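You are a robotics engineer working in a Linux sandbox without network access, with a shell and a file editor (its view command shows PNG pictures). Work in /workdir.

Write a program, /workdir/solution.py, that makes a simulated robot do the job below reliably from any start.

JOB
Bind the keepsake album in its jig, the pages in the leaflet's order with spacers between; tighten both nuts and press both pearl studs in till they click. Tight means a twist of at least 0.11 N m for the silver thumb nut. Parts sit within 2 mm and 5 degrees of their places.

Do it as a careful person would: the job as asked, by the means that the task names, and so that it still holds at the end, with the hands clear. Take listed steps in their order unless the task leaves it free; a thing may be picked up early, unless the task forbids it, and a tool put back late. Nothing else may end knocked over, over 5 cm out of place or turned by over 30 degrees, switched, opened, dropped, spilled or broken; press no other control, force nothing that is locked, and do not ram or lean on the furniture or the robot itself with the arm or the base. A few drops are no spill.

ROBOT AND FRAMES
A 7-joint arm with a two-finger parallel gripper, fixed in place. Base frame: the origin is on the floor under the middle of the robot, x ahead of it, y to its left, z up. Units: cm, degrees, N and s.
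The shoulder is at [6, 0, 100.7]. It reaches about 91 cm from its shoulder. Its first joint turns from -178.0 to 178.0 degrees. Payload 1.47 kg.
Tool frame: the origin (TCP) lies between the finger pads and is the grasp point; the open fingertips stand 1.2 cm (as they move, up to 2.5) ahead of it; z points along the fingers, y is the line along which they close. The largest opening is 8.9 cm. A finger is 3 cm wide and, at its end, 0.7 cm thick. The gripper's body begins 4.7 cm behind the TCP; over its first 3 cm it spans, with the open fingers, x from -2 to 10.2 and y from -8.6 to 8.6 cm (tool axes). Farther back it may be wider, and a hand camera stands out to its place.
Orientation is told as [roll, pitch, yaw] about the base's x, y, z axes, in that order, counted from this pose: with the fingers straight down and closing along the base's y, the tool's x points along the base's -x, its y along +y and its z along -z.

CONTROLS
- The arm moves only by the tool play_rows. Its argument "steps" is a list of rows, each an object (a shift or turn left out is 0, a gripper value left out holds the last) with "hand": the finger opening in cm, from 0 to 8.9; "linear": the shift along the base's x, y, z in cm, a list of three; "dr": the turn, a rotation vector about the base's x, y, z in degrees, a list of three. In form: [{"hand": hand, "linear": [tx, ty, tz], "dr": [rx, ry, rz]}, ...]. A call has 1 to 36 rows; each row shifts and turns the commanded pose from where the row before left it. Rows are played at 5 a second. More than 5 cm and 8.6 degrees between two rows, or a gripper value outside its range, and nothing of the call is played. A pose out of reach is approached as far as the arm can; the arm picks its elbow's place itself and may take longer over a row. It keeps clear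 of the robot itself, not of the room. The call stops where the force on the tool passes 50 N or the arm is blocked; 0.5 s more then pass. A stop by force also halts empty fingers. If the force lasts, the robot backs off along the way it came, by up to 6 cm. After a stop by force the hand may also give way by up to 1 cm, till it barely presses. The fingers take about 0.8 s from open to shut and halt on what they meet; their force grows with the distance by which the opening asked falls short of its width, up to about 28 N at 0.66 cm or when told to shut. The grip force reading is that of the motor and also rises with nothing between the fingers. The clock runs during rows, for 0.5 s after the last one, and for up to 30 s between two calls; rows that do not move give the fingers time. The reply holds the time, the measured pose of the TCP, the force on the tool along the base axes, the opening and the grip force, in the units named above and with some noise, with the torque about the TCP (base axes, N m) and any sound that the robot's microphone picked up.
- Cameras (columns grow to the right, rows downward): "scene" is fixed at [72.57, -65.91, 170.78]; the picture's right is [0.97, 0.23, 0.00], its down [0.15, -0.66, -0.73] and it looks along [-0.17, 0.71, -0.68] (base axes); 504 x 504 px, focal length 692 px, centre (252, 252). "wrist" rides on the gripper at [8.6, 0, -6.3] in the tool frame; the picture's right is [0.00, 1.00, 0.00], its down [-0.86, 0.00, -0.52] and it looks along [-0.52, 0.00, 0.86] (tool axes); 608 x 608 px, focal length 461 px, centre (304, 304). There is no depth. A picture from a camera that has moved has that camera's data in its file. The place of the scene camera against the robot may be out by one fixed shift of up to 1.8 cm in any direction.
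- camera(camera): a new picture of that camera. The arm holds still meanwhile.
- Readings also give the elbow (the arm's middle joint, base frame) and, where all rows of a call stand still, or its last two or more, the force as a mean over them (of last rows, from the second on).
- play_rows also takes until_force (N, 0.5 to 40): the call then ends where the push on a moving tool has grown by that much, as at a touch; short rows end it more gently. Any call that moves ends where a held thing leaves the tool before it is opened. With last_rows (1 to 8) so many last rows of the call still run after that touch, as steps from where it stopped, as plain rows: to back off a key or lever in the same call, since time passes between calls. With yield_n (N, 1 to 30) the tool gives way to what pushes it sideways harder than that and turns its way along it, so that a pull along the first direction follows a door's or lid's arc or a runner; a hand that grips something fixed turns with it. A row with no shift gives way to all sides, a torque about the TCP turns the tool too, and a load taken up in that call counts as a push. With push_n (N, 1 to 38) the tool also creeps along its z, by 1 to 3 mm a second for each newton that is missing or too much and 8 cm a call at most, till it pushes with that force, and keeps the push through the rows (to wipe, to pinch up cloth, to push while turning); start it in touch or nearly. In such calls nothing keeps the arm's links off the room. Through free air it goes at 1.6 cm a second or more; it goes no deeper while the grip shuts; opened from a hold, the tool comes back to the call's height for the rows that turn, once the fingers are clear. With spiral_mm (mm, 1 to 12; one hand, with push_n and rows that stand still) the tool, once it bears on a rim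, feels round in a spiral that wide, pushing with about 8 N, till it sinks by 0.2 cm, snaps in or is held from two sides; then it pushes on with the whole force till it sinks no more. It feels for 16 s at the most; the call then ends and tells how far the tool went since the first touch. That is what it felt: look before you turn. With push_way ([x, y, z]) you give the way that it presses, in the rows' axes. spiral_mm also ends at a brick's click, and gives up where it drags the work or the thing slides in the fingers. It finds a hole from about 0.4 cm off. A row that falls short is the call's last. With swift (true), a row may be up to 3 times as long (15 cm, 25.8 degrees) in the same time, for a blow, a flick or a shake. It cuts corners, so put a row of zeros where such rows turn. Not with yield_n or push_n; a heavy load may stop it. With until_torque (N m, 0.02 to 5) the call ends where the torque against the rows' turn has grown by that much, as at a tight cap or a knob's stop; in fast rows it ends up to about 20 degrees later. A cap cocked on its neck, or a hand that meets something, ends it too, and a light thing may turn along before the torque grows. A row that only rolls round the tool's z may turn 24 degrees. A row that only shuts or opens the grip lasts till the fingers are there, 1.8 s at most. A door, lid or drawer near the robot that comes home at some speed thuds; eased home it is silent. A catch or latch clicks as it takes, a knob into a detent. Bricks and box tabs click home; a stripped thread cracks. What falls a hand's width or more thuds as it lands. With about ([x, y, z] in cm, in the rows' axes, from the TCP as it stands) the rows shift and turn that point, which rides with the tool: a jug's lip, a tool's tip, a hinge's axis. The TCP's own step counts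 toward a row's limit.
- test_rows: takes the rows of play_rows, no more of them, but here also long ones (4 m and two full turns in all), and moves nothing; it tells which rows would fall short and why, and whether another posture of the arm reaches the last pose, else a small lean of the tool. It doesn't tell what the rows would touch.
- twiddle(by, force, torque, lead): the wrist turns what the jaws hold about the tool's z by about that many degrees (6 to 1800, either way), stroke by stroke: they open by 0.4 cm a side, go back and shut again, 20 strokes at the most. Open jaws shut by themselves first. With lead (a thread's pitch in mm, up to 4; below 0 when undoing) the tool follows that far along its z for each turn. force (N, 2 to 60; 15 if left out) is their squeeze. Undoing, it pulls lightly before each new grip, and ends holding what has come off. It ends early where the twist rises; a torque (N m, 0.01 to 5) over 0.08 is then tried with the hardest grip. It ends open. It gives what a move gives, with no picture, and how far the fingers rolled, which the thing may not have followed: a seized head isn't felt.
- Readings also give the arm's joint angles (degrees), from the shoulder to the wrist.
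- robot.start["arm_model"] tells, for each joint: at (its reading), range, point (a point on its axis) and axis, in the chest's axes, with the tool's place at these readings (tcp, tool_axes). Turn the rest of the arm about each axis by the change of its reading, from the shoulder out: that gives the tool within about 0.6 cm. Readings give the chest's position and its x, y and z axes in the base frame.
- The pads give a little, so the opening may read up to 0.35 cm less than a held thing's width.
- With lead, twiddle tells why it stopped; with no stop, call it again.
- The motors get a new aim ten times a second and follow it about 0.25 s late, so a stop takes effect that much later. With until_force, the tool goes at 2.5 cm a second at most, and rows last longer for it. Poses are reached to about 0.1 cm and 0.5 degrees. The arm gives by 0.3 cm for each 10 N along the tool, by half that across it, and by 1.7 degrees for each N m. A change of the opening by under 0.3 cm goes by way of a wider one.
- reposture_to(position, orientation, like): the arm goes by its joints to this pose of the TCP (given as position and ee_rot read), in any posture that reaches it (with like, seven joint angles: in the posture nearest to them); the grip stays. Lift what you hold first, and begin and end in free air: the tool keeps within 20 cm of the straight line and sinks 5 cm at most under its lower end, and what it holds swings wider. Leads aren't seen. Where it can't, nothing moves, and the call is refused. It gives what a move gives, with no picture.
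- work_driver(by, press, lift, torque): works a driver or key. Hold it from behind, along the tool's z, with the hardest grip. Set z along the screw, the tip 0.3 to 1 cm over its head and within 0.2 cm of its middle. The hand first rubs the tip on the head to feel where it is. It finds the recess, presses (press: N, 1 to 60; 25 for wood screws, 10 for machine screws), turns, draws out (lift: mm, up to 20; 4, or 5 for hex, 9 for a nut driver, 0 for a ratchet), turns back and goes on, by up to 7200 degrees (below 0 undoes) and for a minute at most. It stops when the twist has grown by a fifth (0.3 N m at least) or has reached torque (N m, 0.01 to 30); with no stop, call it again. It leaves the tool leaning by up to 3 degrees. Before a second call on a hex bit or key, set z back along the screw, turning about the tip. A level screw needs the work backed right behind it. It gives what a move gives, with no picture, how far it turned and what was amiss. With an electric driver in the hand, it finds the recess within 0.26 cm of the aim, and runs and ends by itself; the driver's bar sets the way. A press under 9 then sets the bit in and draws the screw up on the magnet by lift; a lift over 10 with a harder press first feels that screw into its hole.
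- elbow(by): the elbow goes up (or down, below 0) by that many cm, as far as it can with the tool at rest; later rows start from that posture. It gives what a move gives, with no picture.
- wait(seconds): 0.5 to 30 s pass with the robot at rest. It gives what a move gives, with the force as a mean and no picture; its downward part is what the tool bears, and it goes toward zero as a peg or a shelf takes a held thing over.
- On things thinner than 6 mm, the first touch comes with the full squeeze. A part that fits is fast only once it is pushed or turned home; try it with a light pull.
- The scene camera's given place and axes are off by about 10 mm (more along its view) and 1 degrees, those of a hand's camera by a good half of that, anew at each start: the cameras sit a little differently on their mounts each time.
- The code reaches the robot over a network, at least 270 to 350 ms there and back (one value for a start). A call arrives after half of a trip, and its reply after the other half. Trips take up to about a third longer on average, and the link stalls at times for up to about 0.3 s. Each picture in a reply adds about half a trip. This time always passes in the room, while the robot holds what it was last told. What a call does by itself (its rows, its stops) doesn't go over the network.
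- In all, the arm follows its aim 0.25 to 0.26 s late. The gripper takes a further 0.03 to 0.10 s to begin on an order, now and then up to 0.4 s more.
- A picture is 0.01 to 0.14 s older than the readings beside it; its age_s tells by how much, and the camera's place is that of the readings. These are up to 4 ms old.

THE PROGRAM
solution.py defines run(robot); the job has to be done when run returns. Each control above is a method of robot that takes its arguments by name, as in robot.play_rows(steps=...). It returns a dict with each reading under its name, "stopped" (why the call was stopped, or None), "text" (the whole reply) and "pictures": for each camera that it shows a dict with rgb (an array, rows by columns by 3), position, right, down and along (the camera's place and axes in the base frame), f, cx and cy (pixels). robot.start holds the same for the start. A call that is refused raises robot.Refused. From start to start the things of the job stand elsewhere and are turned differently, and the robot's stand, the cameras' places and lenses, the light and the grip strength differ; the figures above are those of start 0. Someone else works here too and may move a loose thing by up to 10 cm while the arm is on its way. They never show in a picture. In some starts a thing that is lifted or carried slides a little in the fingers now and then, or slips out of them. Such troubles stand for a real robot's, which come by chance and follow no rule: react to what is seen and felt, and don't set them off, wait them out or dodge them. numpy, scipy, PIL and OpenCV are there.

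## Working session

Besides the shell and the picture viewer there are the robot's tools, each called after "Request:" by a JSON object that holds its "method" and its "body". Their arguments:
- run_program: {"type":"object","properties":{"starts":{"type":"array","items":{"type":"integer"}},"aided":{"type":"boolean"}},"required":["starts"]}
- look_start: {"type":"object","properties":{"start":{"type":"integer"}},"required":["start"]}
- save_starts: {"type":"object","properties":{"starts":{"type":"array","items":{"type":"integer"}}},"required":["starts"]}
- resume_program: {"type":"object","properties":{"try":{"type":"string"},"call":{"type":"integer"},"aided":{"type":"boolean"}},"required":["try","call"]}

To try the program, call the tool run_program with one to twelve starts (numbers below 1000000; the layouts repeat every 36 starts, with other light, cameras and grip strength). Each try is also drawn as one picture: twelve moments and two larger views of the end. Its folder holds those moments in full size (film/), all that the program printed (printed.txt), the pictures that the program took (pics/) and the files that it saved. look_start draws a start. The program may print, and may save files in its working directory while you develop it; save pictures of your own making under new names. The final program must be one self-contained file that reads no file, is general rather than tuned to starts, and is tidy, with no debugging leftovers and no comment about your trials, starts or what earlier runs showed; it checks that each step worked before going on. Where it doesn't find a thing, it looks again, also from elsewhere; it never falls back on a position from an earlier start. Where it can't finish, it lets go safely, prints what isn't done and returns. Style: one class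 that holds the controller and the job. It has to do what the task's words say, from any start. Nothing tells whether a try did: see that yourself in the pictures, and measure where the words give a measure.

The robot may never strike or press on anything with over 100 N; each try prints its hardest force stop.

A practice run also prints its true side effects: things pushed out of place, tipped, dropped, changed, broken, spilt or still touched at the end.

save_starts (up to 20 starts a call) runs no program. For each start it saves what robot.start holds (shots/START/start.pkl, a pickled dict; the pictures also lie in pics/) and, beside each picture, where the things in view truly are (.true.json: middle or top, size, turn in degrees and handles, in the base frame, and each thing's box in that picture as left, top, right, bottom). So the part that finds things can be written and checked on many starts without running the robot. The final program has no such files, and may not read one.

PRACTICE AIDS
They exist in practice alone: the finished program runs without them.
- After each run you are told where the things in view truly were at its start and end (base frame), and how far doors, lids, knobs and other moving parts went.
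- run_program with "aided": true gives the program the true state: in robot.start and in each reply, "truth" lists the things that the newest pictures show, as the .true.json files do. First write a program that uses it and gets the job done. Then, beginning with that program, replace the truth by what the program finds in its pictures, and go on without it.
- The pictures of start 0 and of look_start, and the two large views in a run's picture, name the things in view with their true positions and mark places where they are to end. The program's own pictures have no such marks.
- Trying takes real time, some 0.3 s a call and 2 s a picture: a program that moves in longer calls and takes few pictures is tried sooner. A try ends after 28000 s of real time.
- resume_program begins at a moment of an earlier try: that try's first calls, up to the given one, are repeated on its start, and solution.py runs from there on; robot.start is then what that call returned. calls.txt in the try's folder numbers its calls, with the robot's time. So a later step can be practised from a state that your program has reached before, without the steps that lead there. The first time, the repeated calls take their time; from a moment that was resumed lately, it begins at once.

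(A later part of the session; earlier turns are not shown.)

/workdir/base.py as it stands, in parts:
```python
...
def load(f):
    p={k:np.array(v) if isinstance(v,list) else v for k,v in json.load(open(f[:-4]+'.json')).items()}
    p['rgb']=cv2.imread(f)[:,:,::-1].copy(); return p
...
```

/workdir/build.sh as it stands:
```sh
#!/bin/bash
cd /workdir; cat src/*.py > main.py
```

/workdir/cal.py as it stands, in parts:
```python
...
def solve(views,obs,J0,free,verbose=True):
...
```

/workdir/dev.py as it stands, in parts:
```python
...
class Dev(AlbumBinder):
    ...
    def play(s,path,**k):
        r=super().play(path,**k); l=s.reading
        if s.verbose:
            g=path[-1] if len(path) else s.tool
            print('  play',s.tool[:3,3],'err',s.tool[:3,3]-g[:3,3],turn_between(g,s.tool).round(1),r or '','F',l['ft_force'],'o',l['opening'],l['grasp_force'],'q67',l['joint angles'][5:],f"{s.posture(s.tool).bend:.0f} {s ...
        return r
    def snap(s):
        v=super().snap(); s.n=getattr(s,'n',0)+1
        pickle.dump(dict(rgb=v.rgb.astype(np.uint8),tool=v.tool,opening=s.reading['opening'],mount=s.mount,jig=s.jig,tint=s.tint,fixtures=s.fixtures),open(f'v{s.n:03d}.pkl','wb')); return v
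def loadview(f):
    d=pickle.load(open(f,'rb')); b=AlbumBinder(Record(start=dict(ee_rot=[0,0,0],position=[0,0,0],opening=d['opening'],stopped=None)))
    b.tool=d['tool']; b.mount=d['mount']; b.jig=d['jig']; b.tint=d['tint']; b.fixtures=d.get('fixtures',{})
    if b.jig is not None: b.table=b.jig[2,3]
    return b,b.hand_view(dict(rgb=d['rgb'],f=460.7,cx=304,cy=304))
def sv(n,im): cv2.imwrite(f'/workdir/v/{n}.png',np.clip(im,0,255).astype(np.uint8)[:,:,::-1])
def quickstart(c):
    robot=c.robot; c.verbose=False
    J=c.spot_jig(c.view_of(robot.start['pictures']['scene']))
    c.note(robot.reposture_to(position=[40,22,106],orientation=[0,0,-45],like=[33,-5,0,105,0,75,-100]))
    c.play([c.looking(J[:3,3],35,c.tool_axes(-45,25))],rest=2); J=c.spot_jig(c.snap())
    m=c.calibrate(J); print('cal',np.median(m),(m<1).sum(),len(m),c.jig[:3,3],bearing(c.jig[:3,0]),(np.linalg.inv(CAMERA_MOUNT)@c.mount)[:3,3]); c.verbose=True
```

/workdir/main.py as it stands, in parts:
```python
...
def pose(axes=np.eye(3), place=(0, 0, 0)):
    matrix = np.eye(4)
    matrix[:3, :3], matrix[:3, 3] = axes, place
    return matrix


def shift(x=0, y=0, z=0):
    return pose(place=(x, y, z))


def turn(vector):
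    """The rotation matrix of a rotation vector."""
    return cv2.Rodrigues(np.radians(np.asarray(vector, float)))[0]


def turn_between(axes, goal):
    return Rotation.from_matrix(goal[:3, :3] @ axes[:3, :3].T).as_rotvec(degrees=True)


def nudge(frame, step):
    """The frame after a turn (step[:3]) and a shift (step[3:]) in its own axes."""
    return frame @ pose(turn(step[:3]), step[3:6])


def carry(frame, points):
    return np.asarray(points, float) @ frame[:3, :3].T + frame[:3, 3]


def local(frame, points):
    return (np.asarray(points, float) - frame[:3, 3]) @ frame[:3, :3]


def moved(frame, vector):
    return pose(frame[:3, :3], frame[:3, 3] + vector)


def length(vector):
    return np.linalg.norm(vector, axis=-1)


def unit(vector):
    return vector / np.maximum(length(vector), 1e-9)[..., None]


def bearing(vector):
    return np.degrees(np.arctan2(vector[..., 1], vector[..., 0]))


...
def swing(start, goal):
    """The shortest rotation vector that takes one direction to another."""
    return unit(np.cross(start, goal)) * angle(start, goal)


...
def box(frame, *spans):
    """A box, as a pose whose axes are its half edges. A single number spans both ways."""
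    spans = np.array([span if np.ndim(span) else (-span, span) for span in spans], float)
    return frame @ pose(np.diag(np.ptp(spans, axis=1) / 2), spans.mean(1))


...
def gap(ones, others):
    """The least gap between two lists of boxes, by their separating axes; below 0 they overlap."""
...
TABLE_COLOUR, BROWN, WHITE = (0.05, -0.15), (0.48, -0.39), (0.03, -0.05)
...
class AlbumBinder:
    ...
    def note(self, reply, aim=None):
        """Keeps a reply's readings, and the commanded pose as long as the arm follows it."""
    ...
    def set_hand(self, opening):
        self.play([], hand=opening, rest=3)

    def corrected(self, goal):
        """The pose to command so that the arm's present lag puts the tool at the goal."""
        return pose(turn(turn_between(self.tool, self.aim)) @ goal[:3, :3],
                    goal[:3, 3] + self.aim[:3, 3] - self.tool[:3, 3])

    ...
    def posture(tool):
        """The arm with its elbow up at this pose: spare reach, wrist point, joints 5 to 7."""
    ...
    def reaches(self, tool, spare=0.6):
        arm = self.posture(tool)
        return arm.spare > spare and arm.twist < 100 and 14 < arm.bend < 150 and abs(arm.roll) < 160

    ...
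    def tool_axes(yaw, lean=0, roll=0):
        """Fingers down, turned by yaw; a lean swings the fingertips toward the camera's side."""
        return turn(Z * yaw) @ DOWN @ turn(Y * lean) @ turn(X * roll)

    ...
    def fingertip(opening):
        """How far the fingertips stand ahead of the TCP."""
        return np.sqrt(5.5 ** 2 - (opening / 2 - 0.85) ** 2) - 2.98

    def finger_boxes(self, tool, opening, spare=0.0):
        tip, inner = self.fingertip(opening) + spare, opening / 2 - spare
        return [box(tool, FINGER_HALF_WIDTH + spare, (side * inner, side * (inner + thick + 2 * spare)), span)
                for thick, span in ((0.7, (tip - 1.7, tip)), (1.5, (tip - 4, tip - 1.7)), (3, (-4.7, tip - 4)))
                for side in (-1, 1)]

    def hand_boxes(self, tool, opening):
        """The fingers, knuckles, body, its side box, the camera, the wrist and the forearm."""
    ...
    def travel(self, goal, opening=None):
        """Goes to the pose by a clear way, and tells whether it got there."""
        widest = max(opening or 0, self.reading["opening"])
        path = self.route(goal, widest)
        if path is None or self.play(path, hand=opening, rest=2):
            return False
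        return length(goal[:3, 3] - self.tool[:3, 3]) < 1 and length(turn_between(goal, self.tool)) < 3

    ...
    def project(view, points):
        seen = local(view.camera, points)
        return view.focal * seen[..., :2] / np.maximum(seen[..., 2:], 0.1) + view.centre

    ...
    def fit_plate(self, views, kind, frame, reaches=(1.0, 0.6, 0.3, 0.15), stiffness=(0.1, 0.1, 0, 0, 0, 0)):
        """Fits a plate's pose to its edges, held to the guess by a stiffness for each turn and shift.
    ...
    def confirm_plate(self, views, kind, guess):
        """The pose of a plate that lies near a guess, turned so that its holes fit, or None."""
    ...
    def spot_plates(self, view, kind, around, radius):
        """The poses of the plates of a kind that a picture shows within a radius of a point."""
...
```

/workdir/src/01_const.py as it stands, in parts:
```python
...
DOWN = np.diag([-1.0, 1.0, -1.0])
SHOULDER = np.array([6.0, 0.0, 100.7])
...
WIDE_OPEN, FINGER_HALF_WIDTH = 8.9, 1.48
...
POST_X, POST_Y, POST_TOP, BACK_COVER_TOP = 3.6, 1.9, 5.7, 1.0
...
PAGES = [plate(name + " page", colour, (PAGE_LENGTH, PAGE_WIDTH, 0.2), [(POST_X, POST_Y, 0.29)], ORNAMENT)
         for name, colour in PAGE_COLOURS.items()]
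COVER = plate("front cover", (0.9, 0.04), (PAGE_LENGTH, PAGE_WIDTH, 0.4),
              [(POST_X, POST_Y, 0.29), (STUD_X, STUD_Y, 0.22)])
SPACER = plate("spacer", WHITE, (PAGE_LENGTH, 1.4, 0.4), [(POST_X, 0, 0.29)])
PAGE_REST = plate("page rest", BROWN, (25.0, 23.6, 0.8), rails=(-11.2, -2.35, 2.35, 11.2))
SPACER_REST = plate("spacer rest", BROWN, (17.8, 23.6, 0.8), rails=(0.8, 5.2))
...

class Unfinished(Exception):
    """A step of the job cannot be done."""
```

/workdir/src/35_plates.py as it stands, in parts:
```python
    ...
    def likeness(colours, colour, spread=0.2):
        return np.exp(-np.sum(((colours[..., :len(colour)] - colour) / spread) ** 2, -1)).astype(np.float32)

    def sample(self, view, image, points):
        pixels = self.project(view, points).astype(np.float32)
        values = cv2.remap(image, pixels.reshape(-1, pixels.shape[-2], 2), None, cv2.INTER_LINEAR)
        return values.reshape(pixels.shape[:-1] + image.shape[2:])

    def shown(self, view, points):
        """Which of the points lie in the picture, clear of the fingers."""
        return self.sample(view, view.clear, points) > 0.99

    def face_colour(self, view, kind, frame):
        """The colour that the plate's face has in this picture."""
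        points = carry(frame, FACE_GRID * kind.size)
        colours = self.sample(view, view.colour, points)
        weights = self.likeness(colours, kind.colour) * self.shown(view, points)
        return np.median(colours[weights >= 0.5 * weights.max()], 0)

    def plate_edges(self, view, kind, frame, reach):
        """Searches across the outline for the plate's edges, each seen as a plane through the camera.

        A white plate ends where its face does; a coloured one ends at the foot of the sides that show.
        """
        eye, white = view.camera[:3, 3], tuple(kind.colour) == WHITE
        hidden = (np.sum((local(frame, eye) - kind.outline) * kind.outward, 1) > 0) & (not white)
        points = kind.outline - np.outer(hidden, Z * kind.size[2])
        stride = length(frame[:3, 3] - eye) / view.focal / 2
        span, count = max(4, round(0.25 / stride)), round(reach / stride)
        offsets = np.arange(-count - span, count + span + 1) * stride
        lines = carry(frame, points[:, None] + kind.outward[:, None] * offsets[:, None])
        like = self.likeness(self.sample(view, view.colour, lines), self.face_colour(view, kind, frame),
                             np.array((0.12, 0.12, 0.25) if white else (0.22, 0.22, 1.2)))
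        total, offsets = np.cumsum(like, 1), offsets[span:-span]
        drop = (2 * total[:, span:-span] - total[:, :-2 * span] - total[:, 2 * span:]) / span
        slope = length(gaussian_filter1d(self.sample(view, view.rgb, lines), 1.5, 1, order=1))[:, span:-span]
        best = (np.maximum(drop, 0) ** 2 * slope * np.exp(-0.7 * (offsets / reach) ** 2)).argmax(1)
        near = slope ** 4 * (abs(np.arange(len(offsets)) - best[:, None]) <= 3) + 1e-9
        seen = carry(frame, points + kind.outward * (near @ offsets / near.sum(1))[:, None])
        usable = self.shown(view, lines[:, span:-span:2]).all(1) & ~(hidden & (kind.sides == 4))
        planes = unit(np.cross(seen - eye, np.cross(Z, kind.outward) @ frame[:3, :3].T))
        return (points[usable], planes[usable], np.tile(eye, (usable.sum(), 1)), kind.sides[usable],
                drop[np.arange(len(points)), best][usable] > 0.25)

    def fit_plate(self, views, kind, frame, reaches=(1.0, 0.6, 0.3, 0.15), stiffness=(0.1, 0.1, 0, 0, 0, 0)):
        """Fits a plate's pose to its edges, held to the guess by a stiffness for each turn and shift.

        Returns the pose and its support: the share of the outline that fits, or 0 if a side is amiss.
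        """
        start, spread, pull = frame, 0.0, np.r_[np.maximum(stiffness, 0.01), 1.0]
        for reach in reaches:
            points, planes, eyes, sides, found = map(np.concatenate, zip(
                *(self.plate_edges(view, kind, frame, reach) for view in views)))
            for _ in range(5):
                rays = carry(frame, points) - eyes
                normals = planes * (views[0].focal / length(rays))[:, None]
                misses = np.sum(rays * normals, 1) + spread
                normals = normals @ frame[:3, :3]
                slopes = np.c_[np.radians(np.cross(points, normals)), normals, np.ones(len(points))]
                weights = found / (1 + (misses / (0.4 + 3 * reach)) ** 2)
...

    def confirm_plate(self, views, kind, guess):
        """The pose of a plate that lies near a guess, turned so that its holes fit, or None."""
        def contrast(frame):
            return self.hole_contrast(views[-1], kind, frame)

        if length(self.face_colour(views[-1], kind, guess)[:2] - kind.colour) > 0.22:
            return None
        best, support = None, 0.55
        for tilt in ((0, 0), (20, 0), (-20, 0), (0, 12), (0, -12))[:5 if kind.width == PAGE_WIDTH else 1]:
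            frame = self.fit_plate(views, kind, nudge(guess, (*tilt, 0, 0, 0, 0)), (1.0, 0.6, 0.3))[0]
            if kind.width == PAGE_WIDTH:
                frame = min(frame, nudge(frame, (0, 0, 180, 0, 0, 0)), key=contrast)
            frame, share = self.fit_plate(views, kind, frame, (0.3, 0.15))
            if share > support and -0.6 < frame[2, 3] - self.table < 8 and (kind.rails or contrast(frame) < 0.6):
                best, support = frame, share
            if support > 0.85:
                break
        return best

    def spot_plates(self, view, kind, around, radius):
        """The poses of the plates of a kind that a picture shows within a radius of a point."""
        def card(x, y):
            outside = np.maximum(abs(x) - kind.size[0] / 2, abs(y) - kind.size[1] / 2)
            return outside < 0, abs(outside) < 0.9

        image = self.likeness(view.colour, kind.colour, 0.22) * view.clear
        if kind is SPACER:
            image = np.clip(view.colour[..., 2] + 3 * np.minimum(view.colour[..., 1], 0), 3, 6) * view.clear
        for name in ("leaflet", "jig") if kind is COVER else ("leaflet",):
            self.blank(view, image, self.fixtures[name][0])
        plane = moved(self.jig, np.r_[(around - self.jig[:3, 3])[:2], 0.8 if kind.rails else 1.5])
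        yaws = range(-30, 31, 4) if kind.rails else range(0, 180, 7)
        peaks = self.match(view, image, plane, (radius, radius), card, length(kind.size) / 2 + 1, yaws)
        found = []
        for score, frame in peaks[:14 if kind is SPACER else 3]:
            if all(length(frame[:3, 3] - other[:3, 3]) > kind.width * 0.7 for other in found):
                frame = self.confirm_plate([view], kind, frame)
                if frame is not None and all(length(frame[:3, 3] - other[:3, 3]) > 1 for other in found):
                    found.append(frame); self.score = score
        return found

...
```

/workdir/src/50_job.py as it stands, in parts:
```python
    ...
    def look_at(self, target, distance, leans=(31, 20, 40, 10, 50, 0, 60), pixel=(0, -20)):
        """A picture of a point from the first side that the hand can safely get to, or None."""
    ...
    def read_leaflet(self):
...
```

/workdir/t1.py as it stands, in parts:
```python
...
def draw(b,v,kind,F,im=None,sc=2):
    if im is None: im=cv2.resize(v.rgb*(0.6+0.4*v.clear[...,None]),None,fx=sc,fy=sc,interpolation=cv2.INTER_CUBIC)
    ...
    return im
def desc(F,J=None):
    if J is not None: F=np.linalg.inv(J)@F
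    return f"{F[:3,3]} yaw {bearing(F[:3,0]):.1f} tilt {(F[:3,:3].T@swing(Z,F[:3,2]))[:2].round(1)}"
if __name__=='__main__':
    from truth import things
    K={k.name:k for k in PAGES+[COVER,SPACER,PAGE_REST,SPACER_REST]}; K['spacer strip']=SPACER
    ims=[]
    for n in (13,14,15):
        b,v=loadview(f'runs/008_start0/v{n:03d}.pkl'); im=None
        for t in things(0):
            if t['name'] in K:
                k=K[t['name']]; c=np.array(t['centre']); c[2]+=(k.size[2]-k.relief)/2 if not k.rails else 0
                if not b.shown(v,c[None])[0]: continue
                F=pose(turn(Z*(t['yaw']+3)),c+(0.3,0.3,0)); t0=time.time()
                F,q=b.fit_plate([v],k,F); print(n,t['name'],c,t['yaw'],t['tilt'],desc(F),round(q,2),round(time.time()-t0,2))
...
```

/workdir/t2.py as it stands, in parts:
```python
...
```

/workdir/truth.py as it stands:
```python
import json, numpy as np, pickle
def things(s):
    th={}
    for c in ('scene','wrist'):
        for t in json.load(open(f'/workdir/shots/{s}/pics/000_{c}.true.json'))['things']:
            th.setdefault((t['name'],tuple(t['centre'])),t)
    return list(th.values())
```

```bash
cd /workdir; cat > src/45_pick.py <<'E'

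    # ---------------------------------------------------------------- picking and putting

    def ease_to(self, goal, heights, touch=2.5):
        """Comes down on a pose by stages, making good the arm's lag; tells whether it touched."""
        return any(self.play([self.corrected(moved(goal, height * Z))], step=0.2, rest=2, until_force=touch)
                   for height in heights)

    def pinch_pose(self, stand, lean, offset, depth, width):
        """The tool pose that pinches along a frame's y, with the fingers' lowest edge at that depth."""
        axes = self.tool_axes(0, lean)
        tips = np.array([offset, 0, FINGER_HALF_WIDTH * abs(axes[2, 0]) - depth])
        return stand @ pose(axes, tips - self.fingertip(width) * axes[:, 2])

    def plate_pinches(self, part):
        """Ways to pinch a plate across its width, square to it or with the fingertips level."""
        kind, ways = part.kind, []
        roll = np.degrees(np.arcsin(part.frame[2, 1]))
        for slant in (roll,) if kind is SPACER or abs(roll) < 3 else (0, roll):
            stand = nudge(part.frame, (-slant, 0, 0, 0, 0, 0))
            slant = 0 if kind is SPACER else abs(slant)
            stand = stand @ shift(z=-kind.width / 2 * np.sin(np.radians(slant)))
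            for side, lean, offset in product((0, 180), (0, 7, -7, 14, -14, 22, -22, 30, 38, 46, 54, 60),
                                              (0, 0.8, -0.8, 1.6, -1.6, 2.5, 3.5)):
                ways.append(Record(stand=nudge(stand, (0, 0, side, 0, 0, 0)), lean=lean, offset=offset,
                                   depths=(0.55, 0.45, 0.35, 0.28, 0.2, 0.14), square=slant < 4,
                                   cost=abs(lean) / 10 + 0.7 * abs(offset) + slant / 4))
        return ways

    def choose_pinch(self, part, fits):
        """The best pinch that is in reach and clear of other things, and that passes a test."""
        obstacles, width, best = self.obstacles(part), part.kind.width, None
        ways = self.plate_pinches(part) if part.kind.flat else self.round_pinches(part)
        for way in ways:
            way.cost += length(turn_between(self.tool, way.stand @ pose(DOWN))) / 300
        for way in sorted(ways, key=lambda way: way.cost):
            if best and way.cost > best.cost:
                break
            tool = self.pinch_pose(way.stand, way.lean, way.offset, way.depths[0], width)
            if not (self.reaches(tool) and self.reaches(moved(tool, 3 * Z), 0.3)):
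                continue
            for depth, spare in product(way.depths, (1.2, 0.7)):
                tool = self.pinch_pose(way.stand, way.lean, way.offset, depth, width)
                cost = way.cost + 5 * (way.depths[0] - depth) + 1.2 - spare
                if best and cost > best.cost:
                    continue
                hand = self.hand_boxes(tool, width + spare)
                if (gap(hand[:6] + self.finger_boxes(tool, width), obstacles) > 0.05
                        and gap(hand[6:], obstacles) > 0.5
                        and gap(self.hand_boxes(moved(tool, 3 * Z), width + spare), obstacles) > 0.5):
                    pinch = Record(**{**vars(way), "cost": cost}, tool=tool, opening=width + spare, depth=depth,
                                   grip=np.linalg.inv(tool) @ part.frame)
                    best = pinch if fits(pinch) else best
                    break
        return best

    def grip_at(self, part, pinch):
        """Comes down, shuts the fingers and lifts; tells whether the part came along."""
        self.play([moved(pinch.tool, 1.6 * Z)], hand=pinch.opening, step=1.5, rest=2)
        if self.ease_to(pinch.tool, (1.0, 0)):
            self.play([moved(self.tool, 0.08 * Z)])
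        if self.tool[2, 3] - pinch.tool[2, 3] < pinch.depth - 0.08:
            self.set_hand(max(0, part.kind.width - 1.5))
            self.held, part.grip = part, np.linalg.inv(self.tool) @ part.frame
        self.play([moved(self.aim, 0.6 * Z)], step=0.3, rest=0)
        self.play([moved(self.aim, 2.4 * Z)], step=1.2)
        return self.holding()

    def holding(self):
        """Whether the part is still between the fingers; if not, its place is taken to be under them."""
        part = self.held
        if part and abs(self.reading["opening"] - part.kind.width + 0.15) > 0.1 * part.kind.width + 0.2:
            part.frame, self.held = self.tool @ part.grip, None
        return self.held is not None

    def let_go(self, spare=0.7, rise=5.0):
        part, self.held = self.held, None
        part.frame = self.tool @ part.grip
        self.set_hand(part.kind.width + spare)
        self.play([moved(self.aim, 1.0 * Z), moved(self.aim, rise * Z)], step=1.5, rest=2)

    def measure_grip(self):
        """Finds how the held plate lies in the fingers; tells whether it could."""
        part, view = self.held, self.snap()
        for slip in (0, 1, -1, 2, -2):
            guess = self.tool @ part.grip @ shift(slip)
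            frame, share = self.fit_plate([view], part.kind, guess, (0.8, 0.5, 0.25, 0.12),
                                          (2 if part.kind is SPACER else 0.1, 0.05, 0, 0, 0, 0))
            if share > 0.6:
                part.grip = np.linalg.inv(self.tool) @ frame
                return True
        return False

    def release_height(self, seat, grip, width):
        """How far over its seat a plate must be let go for the fingers to stay clear, or None."""
        obstacles = self.obstacles()
        for height in np.arange(0.05, min(0.9, self.table + POST_TOP - seat[2, 3] - 0.25), 0.05):
            tool = moved(seat @ np.linalg.inv(grip), height * Z)
            if gap(self.hand_boxes(tool, width + 0.7) + self.finger_boxes(tool, width), obstacles) > 0.1:
                return height if self.reaches(tool) and self.reaches(moved(tool, 6 * Z), 0.3) else None
        return None

    def thread_plate(self, seat):
        """Lowers the held plate over the posts and lets it go just over its seat."""
        part = self.held
        entry = moved(seat, (self.table + POST_TOP + part.kind.size[2] - seat[2, 3]) * Z)
        if not self.travel(moved(entry @ np.linalg.inv(part.grip), 1.6 * Z)) or not self.holding():
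            return False
        before = part.grip
        ok = self.measure_grip()
        print('grip', ok, self.dbg, local(before, part.grip[:3, 3]), turn_between(before, part.grip), part.grip[:3, 3])
        height = self.release_height(seat, part.grip, part.kind.width)
        print('height', height)
        tool = entry @ np.linalg.inv(part.grip)
        if self.ease_to(tool, (1.0, 0.6, 0.25, -0.5)):
            return False
        tool = moved(seat @ np.linalg.inv(part.grip), height * Z)
        self.ease_to(tool, np.linspace(self.tool[2, 3] - tool[2, 3], 0, 4)[1:], 4)
        self.let_go()
        return True
E
cat >> src/50_job.py <<'E'

    def survey(self):
        """Looks over the table for the rests and the parts."""
        for x, y, distance in SURVEY:
            spot = carry(self.jig, (x, y, 0))
            view = self.look_at(spot, distance)
            if view:
                self.take_stock(view, spot)

    def take_stock(self, view, spot):
        for kind in (SPACER, COVER, *PAGES):
            for frame in self.spot_plates(view, kind, spot, 26):
                self.enter(kind, frame, length(self.project(view, frame[:3, 3]) - view.centre))
        for rest, kinds in ((SPACER_REST, [SPACER]), (PAGE_REST, PAGES)):
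            places = [part.frame[:3, 3] for part in self.parts if any(part.kind is kind for kind in kinds)]
            if rest.name not in self.fixtures and len(places) > 3 and length(np.mean(places, 0) - spot) < 12:
                for frame in self.spot_plates(view, rest, np.mean(places, 0), 23)[:1]:
                    frame = pose(turn(Z * bearing(frame[:3, 0])), (*frame[:2, 3], self.table + 0.8))
                    self.fixtures[rest.name] = [box(frame, *rest.spans)] + [
                        box(frame @ shift(x), 0.4, rest.width / 2, (0, 0.8)) for x in rest.rails]

    def enter(self, kind, frame, doubt):
        """Notes a part that was seen, unless it is known from a better view."""
        for part in self.parts:
            if part.kind is kind and length(part.frame[:3, 3] - frame[:3, 3]) < (1.5 if kind is SPACER else 99):
                if doubt < part.doubt:
                    part.frame, part.doubt = frame, doubt
                return
        self.parts.append(Record(kind=kind, frame=frame, doubt=doubt, done=False, grip=None))
E
python3 - <<'E'
s=open('/workdir/src/01_const.py').read()
s=s.replace("\n\nclass Unfinished","""
# Where to look for parts, as x and y from the jig and the camera's distance.
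SURVEY = ((-22, -4, 38), (-26, 14, 34), (0, -3, 34), (28, -3, 40), (42, 6, 40))


class Unfinished""")
open('/workdir/src/01_const.py','w').write(s)
s=open('/workdir/dev.py').read()
s=s.replace("'q67',l['joint angles'][5:],f\"{s.posture(s.tool).bend:.0f} {s.posture(s.tool).roll:.0f}\",l['t'])","l['t'])")
s+='''
def desc(F,J=None):
    if J is not None: F=np.linalg.inv(J)@F
    return f"{F[:3,3]} yaw {bearing(F[:3,0]):.1f} tilt {(F[:3,:3].T@swing(Z,F[:3,2]))[:2].round(1)}"
KINDS={k.name:k for k in list(globals().values())+PAGES if isinstance(k,Record) and hasattr(k,'name')}
def save(c,name):
    """keep the controller's state, to go on with resume_program"""
    d={k:v for k,v in vars(c).items() if k not in('robot','reading')}
    pickle.dump(d,open(name+'.state','wb')); print('SAVED',name,'t',c.reading['t'])
def restore(robot,path):
    c=Dev(robot); d=pickle.load(open('/workdir/runs/'+path+'.state','rb')); vars(c).update(d)
    for p in c.parts: p.kind=KINDS[p.kind.name]
    c.note(robot.start if 'position' in robot.start else robot.wait(seconds=0.5),d['aim']); return c
'''
open('/workdir/dev.py','w').write(s)
E
./build.sh; cat > solution.py <<'E'
import sys; sys.path.insert(0,'/workdir')
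from dev import *
def run(robot):
    c=Dev(robot); quickstart(c); c.verbose=False; J=c.jig
    order=c.read_leaflet(); c.survey(); c.note(robot.wait(seconds=0.5)); save(c,'survey'); print(list(c.fixtures),len(c.parts))
    top=BACK_COVER_TOP; c.verbose=True
    for kind in [k for p in order[:2] for k in (SPACER,p)]:
        top+=kind.size[2]; seat=J@shift(0,POST_Y if kind is SPACER else 0,top)
        part=min([p for p in c.parts if p.kind is kind and not p.done],key=lambda p:length(p.frame[:3,3]-SHOULDER))
        fits=lambda pinch: pinch.square and c.release_height(seat,pinch.grip,kind.width) is not None
        p=c.choose_pinch(part,fits); print(kind.name,desc(part.frame,J),p.lean,p.offset,p.depth,p.opening)
        c.travel(moved(p.tool,6*Z),p.opening); v=c.snap()
        part.frame=c.confirm_plate([v],kind,part.frame); print('close',desc(part.frame,J),c.dbg)
        p=c.choose_pinch(part,fits); print(p.lean,p.offset,p.depth,p.opening)
        print('grip',c.grip_at(part,p))
        if not c.thread_plate(seat): print('FAIL'); return
        v=c.snap(); F,q=c.fit_plate([v],kind,seat); print('seated',desc(F,seat),q); part.frame=seat; part.done=True
E
```

```text
(no output)
```

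Request:
{"method": "run_program", "body": {"starts": [16]}}

```text
start 16: the program ran to its end; ended at 100 s after 44 calls; force stops 0; side effects: album spacer is still touched; picture: runs/011_start16/film.png
truly, at the start (base frame, cm): spacer strip middle [33.6, 36.0, 75.8], turned -47.0 degrees; pink page middle [73.0, 9.8, 75.9], turned -46.0 degrees; spacer strip middle [36.5, 38.7, 75.8], turned -47.0 degrees; yellow page middle [69.4, 25.3, 75.9], turned -46.0 degrees; spacer strip middle [39.5, 41.4, 75.8], turned -47.0 degrees; green page middle [67.1, 4.1, 75.9], turned -46.0 degrees; spacer strip middle [42.4, 44.1, 75.8], turned -47.0 degrees; blue page middle [63.5, 19.6, 75.9], turned -46.0 degrees; spacer strip middle [45.3, 46.9, 75.8], turned -47.0 degrees; purple page middle [57.6, 13.9, 75.9], turned -46.0 degrees; spacer strip middle [48.3, 49.6, 75.8], turned -47.0 degrees; front cover middle [82.7, 16.3, 75.6], turned -46.0 degrees; silver thumb nut middle [50.6, 62.3, 74.5], turned 95.0 degrees; pearl stud middle [46.2, 29.3, 74.8], turned -73.0 degrees; silver thumb nut middle [32.0, 52.5, 74.9], turned 49.0 degrees; pearl stud middle [47.8, 58.3, 74.8], turned 52.0 degrees
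truly, at the end (base frame, cm): spacer strip middle [57.1, 37.1, 79.8], turned -45.0 degrees; pink page middle [73.0, 9.8, 75.9], turned -46.0 degrees; spacer strip middle [36.5, 38.7, 75.8], turned -47.0 degrees; yellow page middle [69.4, 25.3, 75.9], turned -46.0 degrees; spacer strip middle [39.5, 41.4, 75.8], turned -47.0 degrees; green page middle [67.1, 4.1, 75.9], turned -46.0 degrees; spacer strip middle [42.4, 44.1, 75.8], turned -47.0 degrees; blue page middle [63.5, 19.6, 75.9], turned -46.0 degrees; spacer strip middle [45.3, 46.9, 75.8], turned -47.0 degrees; purple page middle [57.6, 13.9, 75.9], turned -46.0 degrees; spacer strip middle [48.3, 49.6, 75.8], turned -47.0 degrees; front cover middle [82.7, 16.3, 75.6], turned -46.0 degrees; silver thumb nut middle [50.6, 62.3, 74.5], turned 95.0 degrees; pearl stud middle [46.2, 29.3, 74.8], turned -73.0 degrees; silver thumb nut middle [32.0, 52.5, 74.9], turned 49.0 degrees; pearl stud middle [47.8, 58.3, 74.8], turned 52.0 degrees
cal 0.10183367697288759 168 168 [55.78 35.73 74.04] -45.01900679252046 [ 0.46 -0.11 -0.56]
SAVED survey t 69.6
['table', 'jig', 'posts', 'leaflet', 'spacer rest'] 12
spacer [-15.91 -15.57   2.19] yaw -2.6 tilt [0.2 1.5] 0 0 0.55 2.5999999999999996
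  play [33.4  36.02 83.95] err [-0.16  0.08 -0.25] [-0.2 -0.   0.3]  F [0.1, 0.1, -0.5] o 2.61 0.0 76.2
close [-15.81 -15.55   2.07] yaw -2.3 tilt [ 1.1 -0.3] (array([1., 1., 1., 1., 1.]), np.float64(-0.04253929770522529))
0 0 0.55 2.5999999999999996
  play [33.52 35.93 79.55] err [-0.08  0.   -0.13] [-0.1  0.1  0.3]  F [0.7, -0.5, -0.1] o 2.61 0.0 78.9
  play [33.54 36.01 79.13] err [-0.15  0.08 -0.08] [-0.1  0.2  0.2]  F [-0.5, -0.8, -0.4] o 2.61 0.0 80.8
  play [33.72 35.85 78.05] err [-0.03  0.   -0.11] [-0.2  0.3  0.1]  F [0.1, -0.2, -0.2] o 2.61 0.0 83.3
  play [33.72 35.85 78.06] err [0. 0. 0.] [0. 0. 0.]  F [0.0, 0.6, 0.0] o 1.4 26.8 85.1
  play [33.67 35.83 78.6 ] err [-0.08 -0.02 -0.16] [-0.2  0.3  0.1]  F [-0.3, -0.5, 0.4] o 1.4 26.8 86.4
  play [33.69 35.9  81.01] err [-0.06  0.05 -0.15] [-0.2  0.3  0.1]  F [0.1, -0.1, 0.2] o 1.4 27.1 88.1
grip True
  play [57.21 37.04 83.66] err [-0.07  0.02 -0.03] [ 0.1 -0.2  0.3]  F [0.6, -0.2, 0.4] o 1.4 26.7 91.6
grip False (array([0.06, 0.33, 0.2 , 0.16]), np.float64(-0.33657425781415695)) [0. 0. 0.] [0. 0. 0.] [-0.14  0.03  1.95]
height 0.8500000000000001
  play [57.27 37.05 83.05] err [-0.07  0.05 -0.06] [-0.1  0.2  0.2]  F [0.7, 0.1, -1.3] o 1.4 27.4 94.2
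  play [57.38 37.02 82.75] err [0.03 0.05 0.  ] [ 0.   0.1 -0. ]  F [0.4, -0.1, -0.5] o 1.4 27.1 95.8
  play [57.21 36.98 82.29] err [-0.03  0.01 -0.04] [ 0.1 -0.   0.4]  F [0.3, -0.5, -0.3] o 1.4 27.0 97.7
  play [57.27 37.01 81.99] err [-0.04 -0.    0.36] [-0.3 -0.1  0.2] stopped in row 4: the force on the tool changed by as much as was asked; the commanded pose now lies on the row's line, as far along as the tool got F [0.3, -0.1, 0.0] o 1.4 26.7 99.3
FAIL
```

```bash
cd /workdir; cat > t3.py <<'E'
from t1 import *
import glob
fs=sorted(glob.glob('runs/011_start16/v*.pkl'))
b,v=loadview(fs[-1]); F=b.tool@pose(DOWN,(-0.14,0.03,1.95))
im=draw(b,v,SPACER,F)
b2,v2=loadview(fs[-2]); F2=b2.confirm_plate([v2],SPACER,b2.jig@pose(turn(Z*-2),(-15.8,-15.55,2)))
sv('m',np.hstack([im,draw(b2,v2,SPACER,F2)]))
E
python3 t3.py
```

```text
(no output)
```

View /workdir/v/m.png

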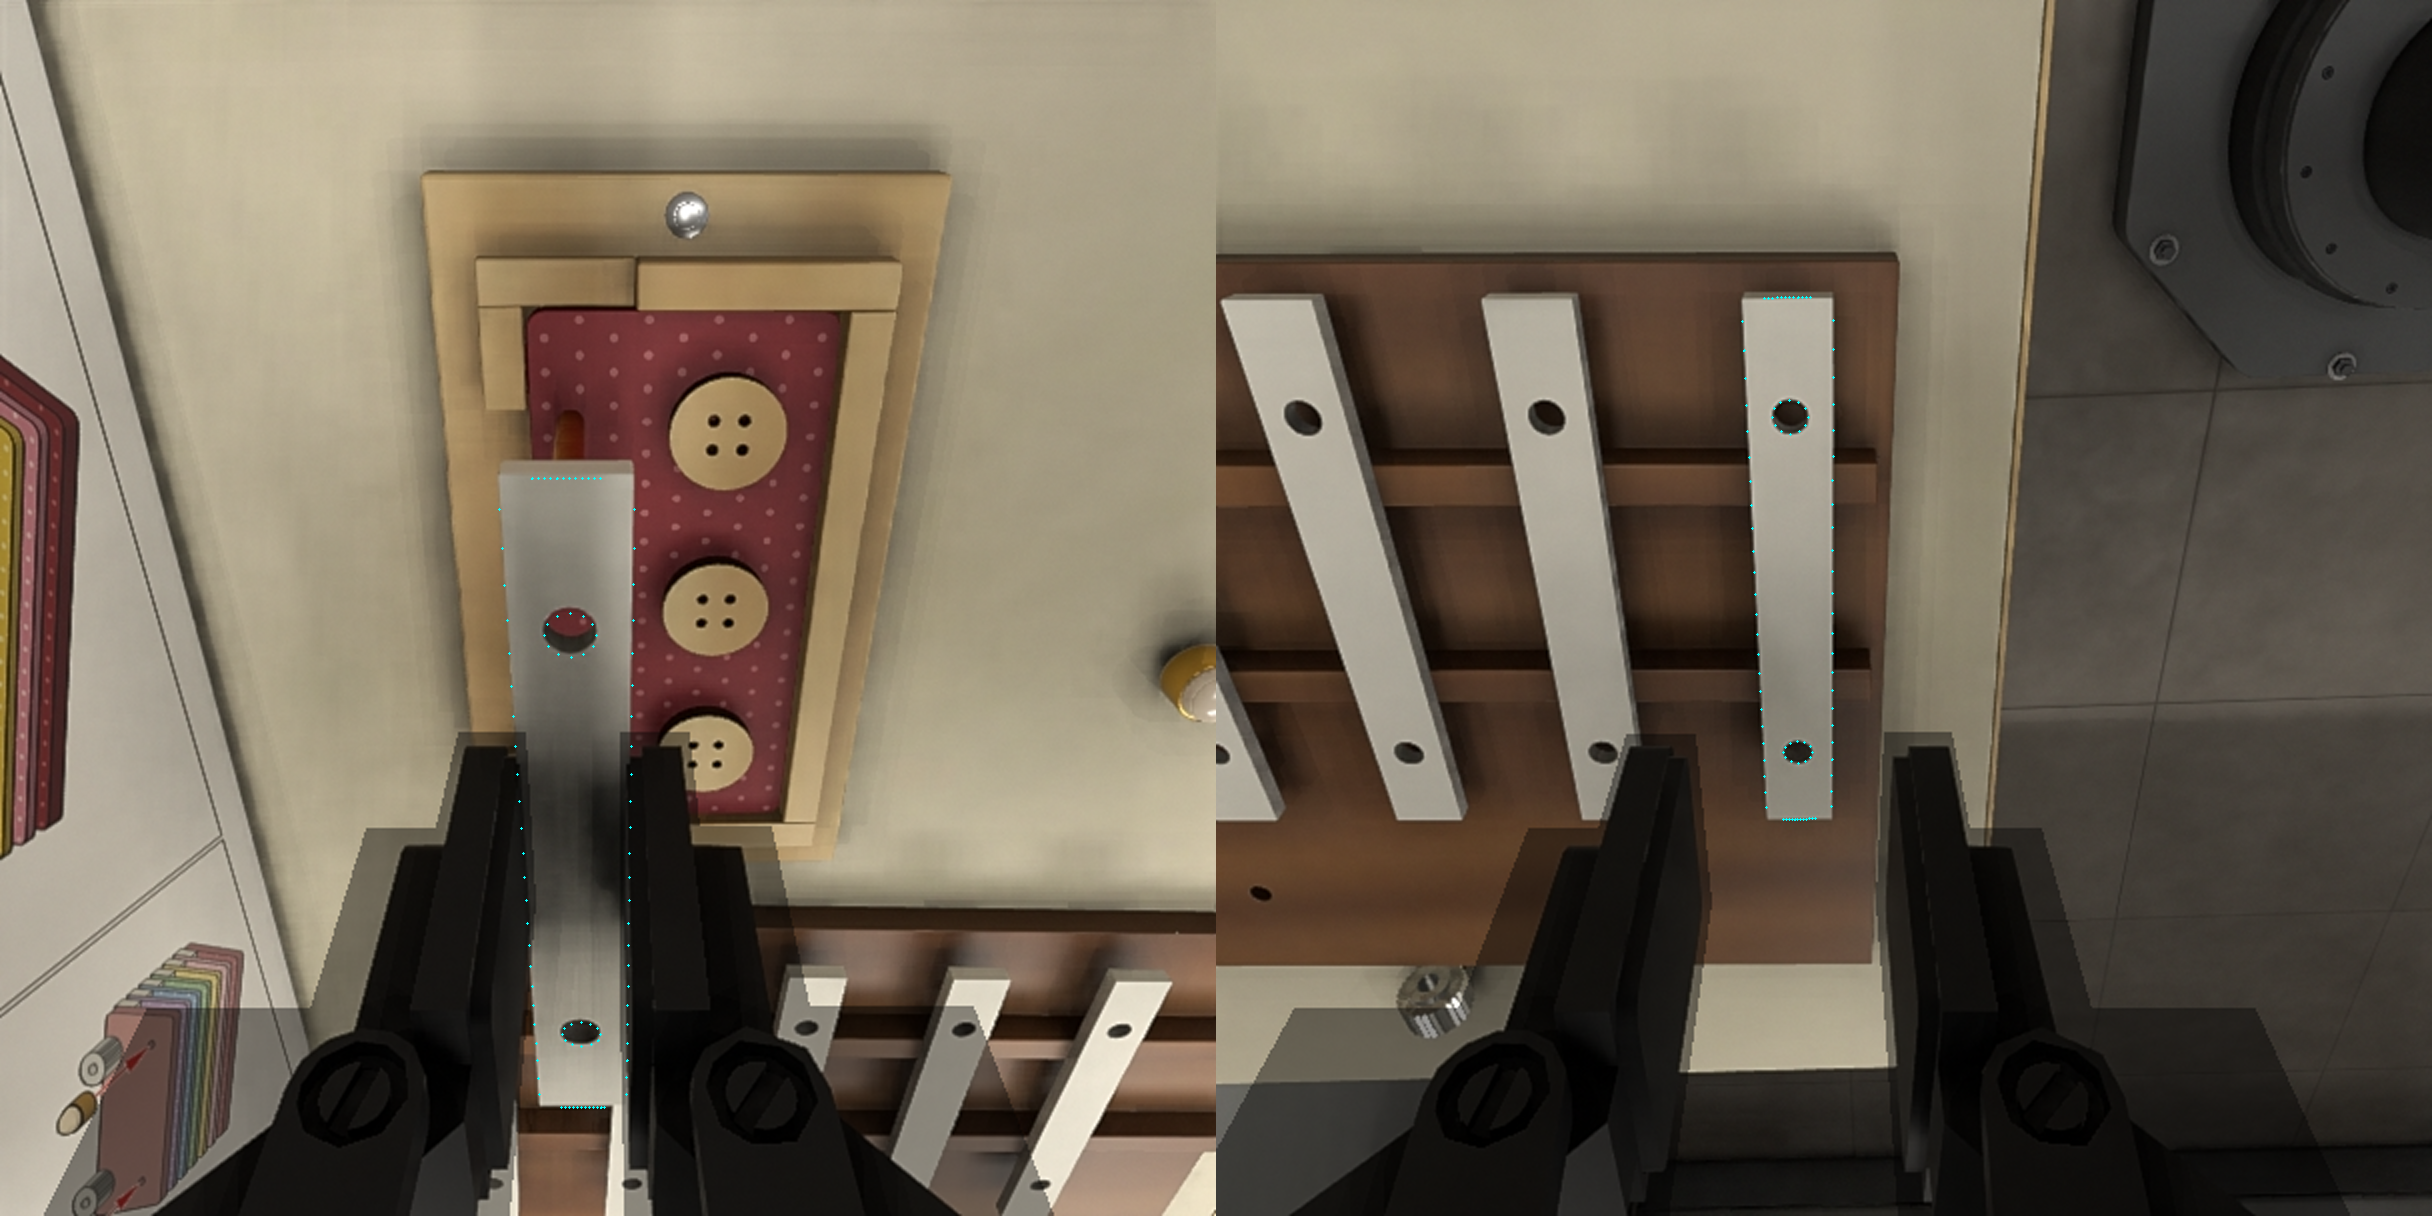

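```bash
cd /workdir; python3 - <<'E'
s=open('src/35_plates.py').read()
a=s.index('    def plate_edges'); b=s.index('    def confirm_plate')
s=s[:a]+'''    def plate_edges(self, view, kind, frame, reach):
        """Searches across the outline for the plate's edges, each seen as a plane through the camera.

        Where a side face shows, the edge may be anywhere on it: that is its slack, in pixels.
        """
        eye, white = view.camera[:3, 3], tuple(kind.colour) == WHITE
        rays = local(frame, eye) - kind.outline
        facing = np.maximum(np.sum(unit(rays) * kind.outward, 1), 0) * ((kind.sides < 4) | (not white))
        points = kind.outline - np.outer(facing > 0, Z * kind.size[2] * (0.5 if white else 1))
        slack = facing * kind.size[2] * view.focal / length(rays) * (0.5 if white else 0.15)
        stride = length(frame[:3, 3] - eye) / view.focal / 2
        span, count = max(4, round(0.25 / stride)), round(reach / stride)
        offsets = np.arange(-count - span, count + span + 1) * stride
        lines = carry(frame, points[:, None] + kind.outward[:, None] * offsets[:, None])
        colours = self.sample(view, view.colour, lines)
        like = self.likeness(colours, self.face_colour(view, kind, frame)[:2], 0.11 if white else 0.22)
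        weights = (like + 1e-6) * np.exp(3 * colours[..., 2]) * (offsets < 0)
        light = np.average(colours[..., 2], 1, weights)[:, None]
        like *= np.exp(-((colours[..., 2] - light) / (0.25 if white else 1.2)) ** 2)
        total, offsets = np.cumsum(like, 1), offsets[span:-span]
        drop = (2 * total[:, span:-span] - total[:, :-2 * span] - total[:, 2 * span:]) / span
        slope = length(gaussian_filter1d(self.sample(view, view.rgb, lines), 1.5, 1, order=1))[:, span:-span]
        best = (np.maximum(drop, 0) ** 2 * slope * np.exp(-0.7 * (offsets / reach) ** 2)).argmax(1)
        near = slope ** 4 * (abs(np.arange(len(offsets)) - best[:, None]) <= 3) + 1e-9
        seen = carry(frame, points + kind.outward * (near @ offsets / near.sum(1))[:, None])
        planes = unit(np.cross(seen - eye, np.cross(Z, kind.outward) @ frame[:3, :3].T))
        found = drop[np.arange(len(points)), best] > 0.25
        usable = self.shown(view, lines[:, span:-span:2]).all(1) & ((facing == 0) | (kind.sides < 4))
        return [column[usable] for column in (points, planes, 0 * points + eye, kind.sides, slack, found)]

    def fit_plate(self, views, kind, frame, reaches=(1.0, 0.6, 0.3, 0.15), stiffness=(0.1, 0.1, 0, 0, 0, 0)):
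        """Fits a plate's pose to its edges, held to the guess by a stiffness for each turn and shift.

        Returns the pose and its support: the share of the outline that fits, or 0 if a side is amiss.
        """
        start, spread, pull = frame, 0.0, np.r_[np.maximum(stiffness, 0.01), 1.0]
        for reach in reaches:
            points, planes, eyes, sides, slack, found = map(np.concatenate, zip(
                *(self.plate_edges(view, kind, frame, reach) for view in views)))
            for _ in range(5):
                rays = carry(frame, points) - eyes
                normals = planes * (views[0].focal / length(rays))[:, None]
                misses = np.sum(rays * normals, 1) + spread
                normals = normals @ frame[:3, :3]
                slopes = np.c_[np.radians(np.cross(points, normals)), normals, np.ones(len(points))]
                weights = found / (1 + (misses ** 2 + 9 * slack ** 2) / (0.4 + 3 * reach) ** 2)
                drift = np.r_[turn_between(start, frame) @ start[:3, :3], local(start, frame[:3, 3]), spread]
                step = -np.linalg.solve((slopes.T * weights) @ slopes + np.diag(pull ** 2),
                                        (slopes.T * weights) @ misses + pull ** 2 * drift)
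                frame, spread = nudge(frame, step), spread + step[6]
        fitting = found & (abs(misses) < 1.3 + slack)
        shares = [fitting[sides == side].mean() for side in range(5) if (sides == side).sum() > 3]
        whole = len(shares) >= 4 and sorted(shares)[bool(kind.rails)] > 0.25 and abs(spread) < 1.5
        self.dbg = (np.round(shares, 2), round(spread, 2))
        return frame, fitting.mean() if whole else 0.0

'''+s[b:]
open('src/35_plates.py','w').write(s)
E
./build.sh; cat > t3.py <<'E'
from t1 import *
import glob
fs=sorted(glob.glob('runs/011_start16/v*.pkl'))
b,v=loadview(fs[-1]); F0=b.tool@pose(DOWN,(-0.14,0.03,1.95))
for dx in (0,0.3,-0.5):
    F,q=b.fit_plate([v],SPACER,F0@shift(dx),(0.8,.5,.25,.12),(2,.05,0,0,0,0)); print(desc(F,F0),q,b.dbg)
b2,v2=loadview(fs[-2]); F2=b2.confirm_plate([v2],SPACER,b2.jig@pose(turn(Z*-2),(-15.8,-15.55,2))); print(desc(F2,b2.jig))
b,v=loadview(fs[-4]); print([desc(f,b.jig) for f in b.spot_plates(v,PAGE_REST,carry(b.jig,(25,-5,0)),23)],b.dbg)
E
python3 t3.py; python3 t2.py | cut -c1-150
```

```text
[-0.03 -0.01 -0.04] yaw -0.1 tilt [-0.  -0.4] 1.0 (array([1., 1., 1., 1., 1.]), np.float64(-0.22))
[-0.03 -0.01 -0.04] yaw -0.1 tilt [-0.  -0.4] 1.0 (array([1., 1., 1., 1., 1.]), np.float64(-0.22))
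[-0.03 -0.01 -0.04] yaw -0.1 tilt [-0.  -0.4] 1.0 (array([1., 1., 1., 1., 1.]), np.float64(-0.22))
[-15.82 -15.55   2.07] yaw -2.3 tilt [ 0.9 -0.3]
spacer rest [-19.51  -3.98   0.61] yaw -0.1 tilt [-0.5 -0.3]
page rest [-15.93  -3.99   0.72] yaw -0.1 tilt [-0.3 -0.3]
spa spa spa spa spa spa | 8 -22 1.6
| 8 -26 1.6
spa spa spa    8 0 spacer [-0.08  0.33 -0.92] 1 3 0 1.0 (array([1., 1., 1., 1.]), np.float64(0.26))
yel    8 0 blue page [-0.11 -0.07  0.35] 0 1 0 1.0 (array([1., 1., 1., 1.]), np.float64(0.11))
| 8 0 2.0
spacer rest [32.37 -4.26  0.75] yaw -2.2 tilt [-0.3 -0.4]
page rest [28.78 -4.12  0.72] yaw -2.2 tilt [-0.4 -0.5]
fro pin yel gre blu pur | 8 28 1.7
fro pin yel gre    8 40 blue page [-0.33 -0.03 -0.59] 0 3 0 1.0 (array([1., 1., 1., 1.]), np.float64(0.19))
| 8 40 2.2
spacer rest [-18.64  -5.38   0.61] yaw -2.1 tilt [0.1 0. ]
page rest [-15.08  -5.69   0.74] yaw -2.3 tilt [2.6 0.2]
spa spa spa    16 -22 spacer [-0.02  0.05 -0.05] 180 2 0 1.0 (array([1., 1., 1., 1., 1.]), np.float64(0.2))
spa spa | 16 -22 1.6
spa | 16 -26 1.5
   16 0 spacer [-0.18  0.17 -0.44] 0 3 0 1.0 (array([1., 1., 1., 1., 1.]), np.float64(0.12))
spa    16 0 spacer [-0.21  0.02 -0.22] 0 1 0 1.0 (array([1., 1., 1., 1.]), np.float64(0.1))
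spa yel blu | 16 0 1.9
fro pin yel gre blu pur | 16 28 1.6
fro pin yel gre blu | 16 40 2.3
spacer rest [-19.65  -3.89   0.79] yaw -0.0 tilt [ 0.1 -0.1]
page rest [-16.05  -3.9    0.79] yaw -0.0 tilt [ 0.2 -0.1]
spa spa spa spa spa spa | 14 -22 1.6
| 14 -26 1.7
   14 0 spacer [ 0.03  0.21 -0.31] 0 3 0 1.0 (array([1., 1., 1., 1.]), np.float64(0.19))
spa spa spa    14 0 yellow page [ 0.14 -0.03 -0.28] 0 1 0 0.9859154929577465 (array([1.  , 1.  , 0.92, 1.  ]), np.float64(0.17))
blu pur | 14 0 1.7
fro pin yel gre blu pur | 14 28 2.0
fro pin    14 40 blue page [-0.15  0.13 -0.26] 0 0 0 1.0 (array([1., 1., 1., 1.]), np.float64(-0.0))
| 14 40 2.4Traceback (most recent call last):
  File "/workdir/t3.py", line 8, in <module>
    b,v=loadview(fs[-4]); print([desc(f,b.jig) for f in b.spot_plates(v,PAGE_REST,carry(b.jig,(25,-5,0)),23)],b.dbg)
                                                                                                              ^^^^^
AttributeError: 'AlbumBinder' object has no attribute 'dbg'
```

```bash
cd /workdir; python3 - <<'E'
s=open('src/35_plates.py').read()
s=s.replace('''        if kind is SPACER:
            image = np.clip''','''        if kind.rails:
            image = 1 - self.likeness(view.colour, TABLE_COLOUR, 0.3)
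        elif kind is SPACER:
            image = np.clip''')
open('src/35_plates.py','w').write(s)
s=open('src/45_pick.py').read()
s=s.replace('''        return any(self.play([self.corrected(moved(goal, height * Z))], step=0.2, rest=2, until_force=touch)
                   for height in heights)
''','''        for height in heights:
            stage = moved(goal, height * Z)
            stopped = self.play([self.corrected(stage)], step=0.2, rest=2, until_force=touch)
            print('   ease', round(height, 2), local(self.jig, self.tool[:3, 3]) - local(self.jig, stage[:3, 3]), turn_between(stage, self.tool), self.reading["ft_force"], (stopped or '')[:20])
            if stopped:
                return True
        return False
''')
s=s.replace("if self.ease_to(tool, (1.0, 0.6, 0.25, -0.5)):","if self.ease_to(tool, (1.0, 0.6, 0.25, -0.5), 8):").replace("4)[1:], 4)","3)[1:], 8)")
open('src/45_pick.py','w').write(s)
s=open('solution.py').read()
s=s.replace("; c.verbose=True","").replace("order[:2]","order+[COVER]").replace("print(kind.name,desc(part.frame,J),p.lean,p.offset,p.depth,p.opening)","save(c,'l%.1f'%top); print(kind.name,desc(part.frame,J),p.lean,p.offset,p.depth,p.opening)")
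open('solution.py','w').write(s)
E
./build.sh; python3 t3.py | tail -1; python3 t2.py | grep rest
```

```text
['[23.68 -6.15  0.76] yaw -0.8 tilt [-0.3 -0.1]'] (array([0.62, 0.87, 0.42, 0.5 ]), np.float64(-0.03))
spacer rest [-19.51  -3.98   0.61] yaw -0.1 tilt [-0.5 -0.3]
page rest [-15.93  -3.99   0.72] yaw -0.1 tilt [-0.3 -0.3]
spacer rest [25.18 -3.98  0.69] yaw -2.2 tilt [-0.4 -0.5]
page rest [28.78 -4.12  0.72] yaw -2.2 tilt [-0.4 -0.5]
page rest [30.27 -4.17  0.82] yaw -2.1 tilt [-0.2 -0.7]
spacer rest [-18.64  -5.38   0.61] yaw -2.1 tilt [0.1 0. ]
page rest [-15.08  -5.69   0.74] yaw -2.3 tilt [2.6 0.2]
spacer rest [17.32 -6.01  0.73] yaw -0.8 tilt [-0.3 -0.2]
page rest [23.64 -6.12  0.75] yaw -0.8 tilt [ 0.1 -0. ]
spacer rest [-19.65  -3.89   0.79] yaw -0.0 tilt [ 0.1 -0.1]
page rest [-16.05  -3.9    0.79] yaw -0.0 tilt [ 0.2 -0.1]
page rest [21.89 -4.41  0.79] yaw -6.4 tilt [0. 0.]
```

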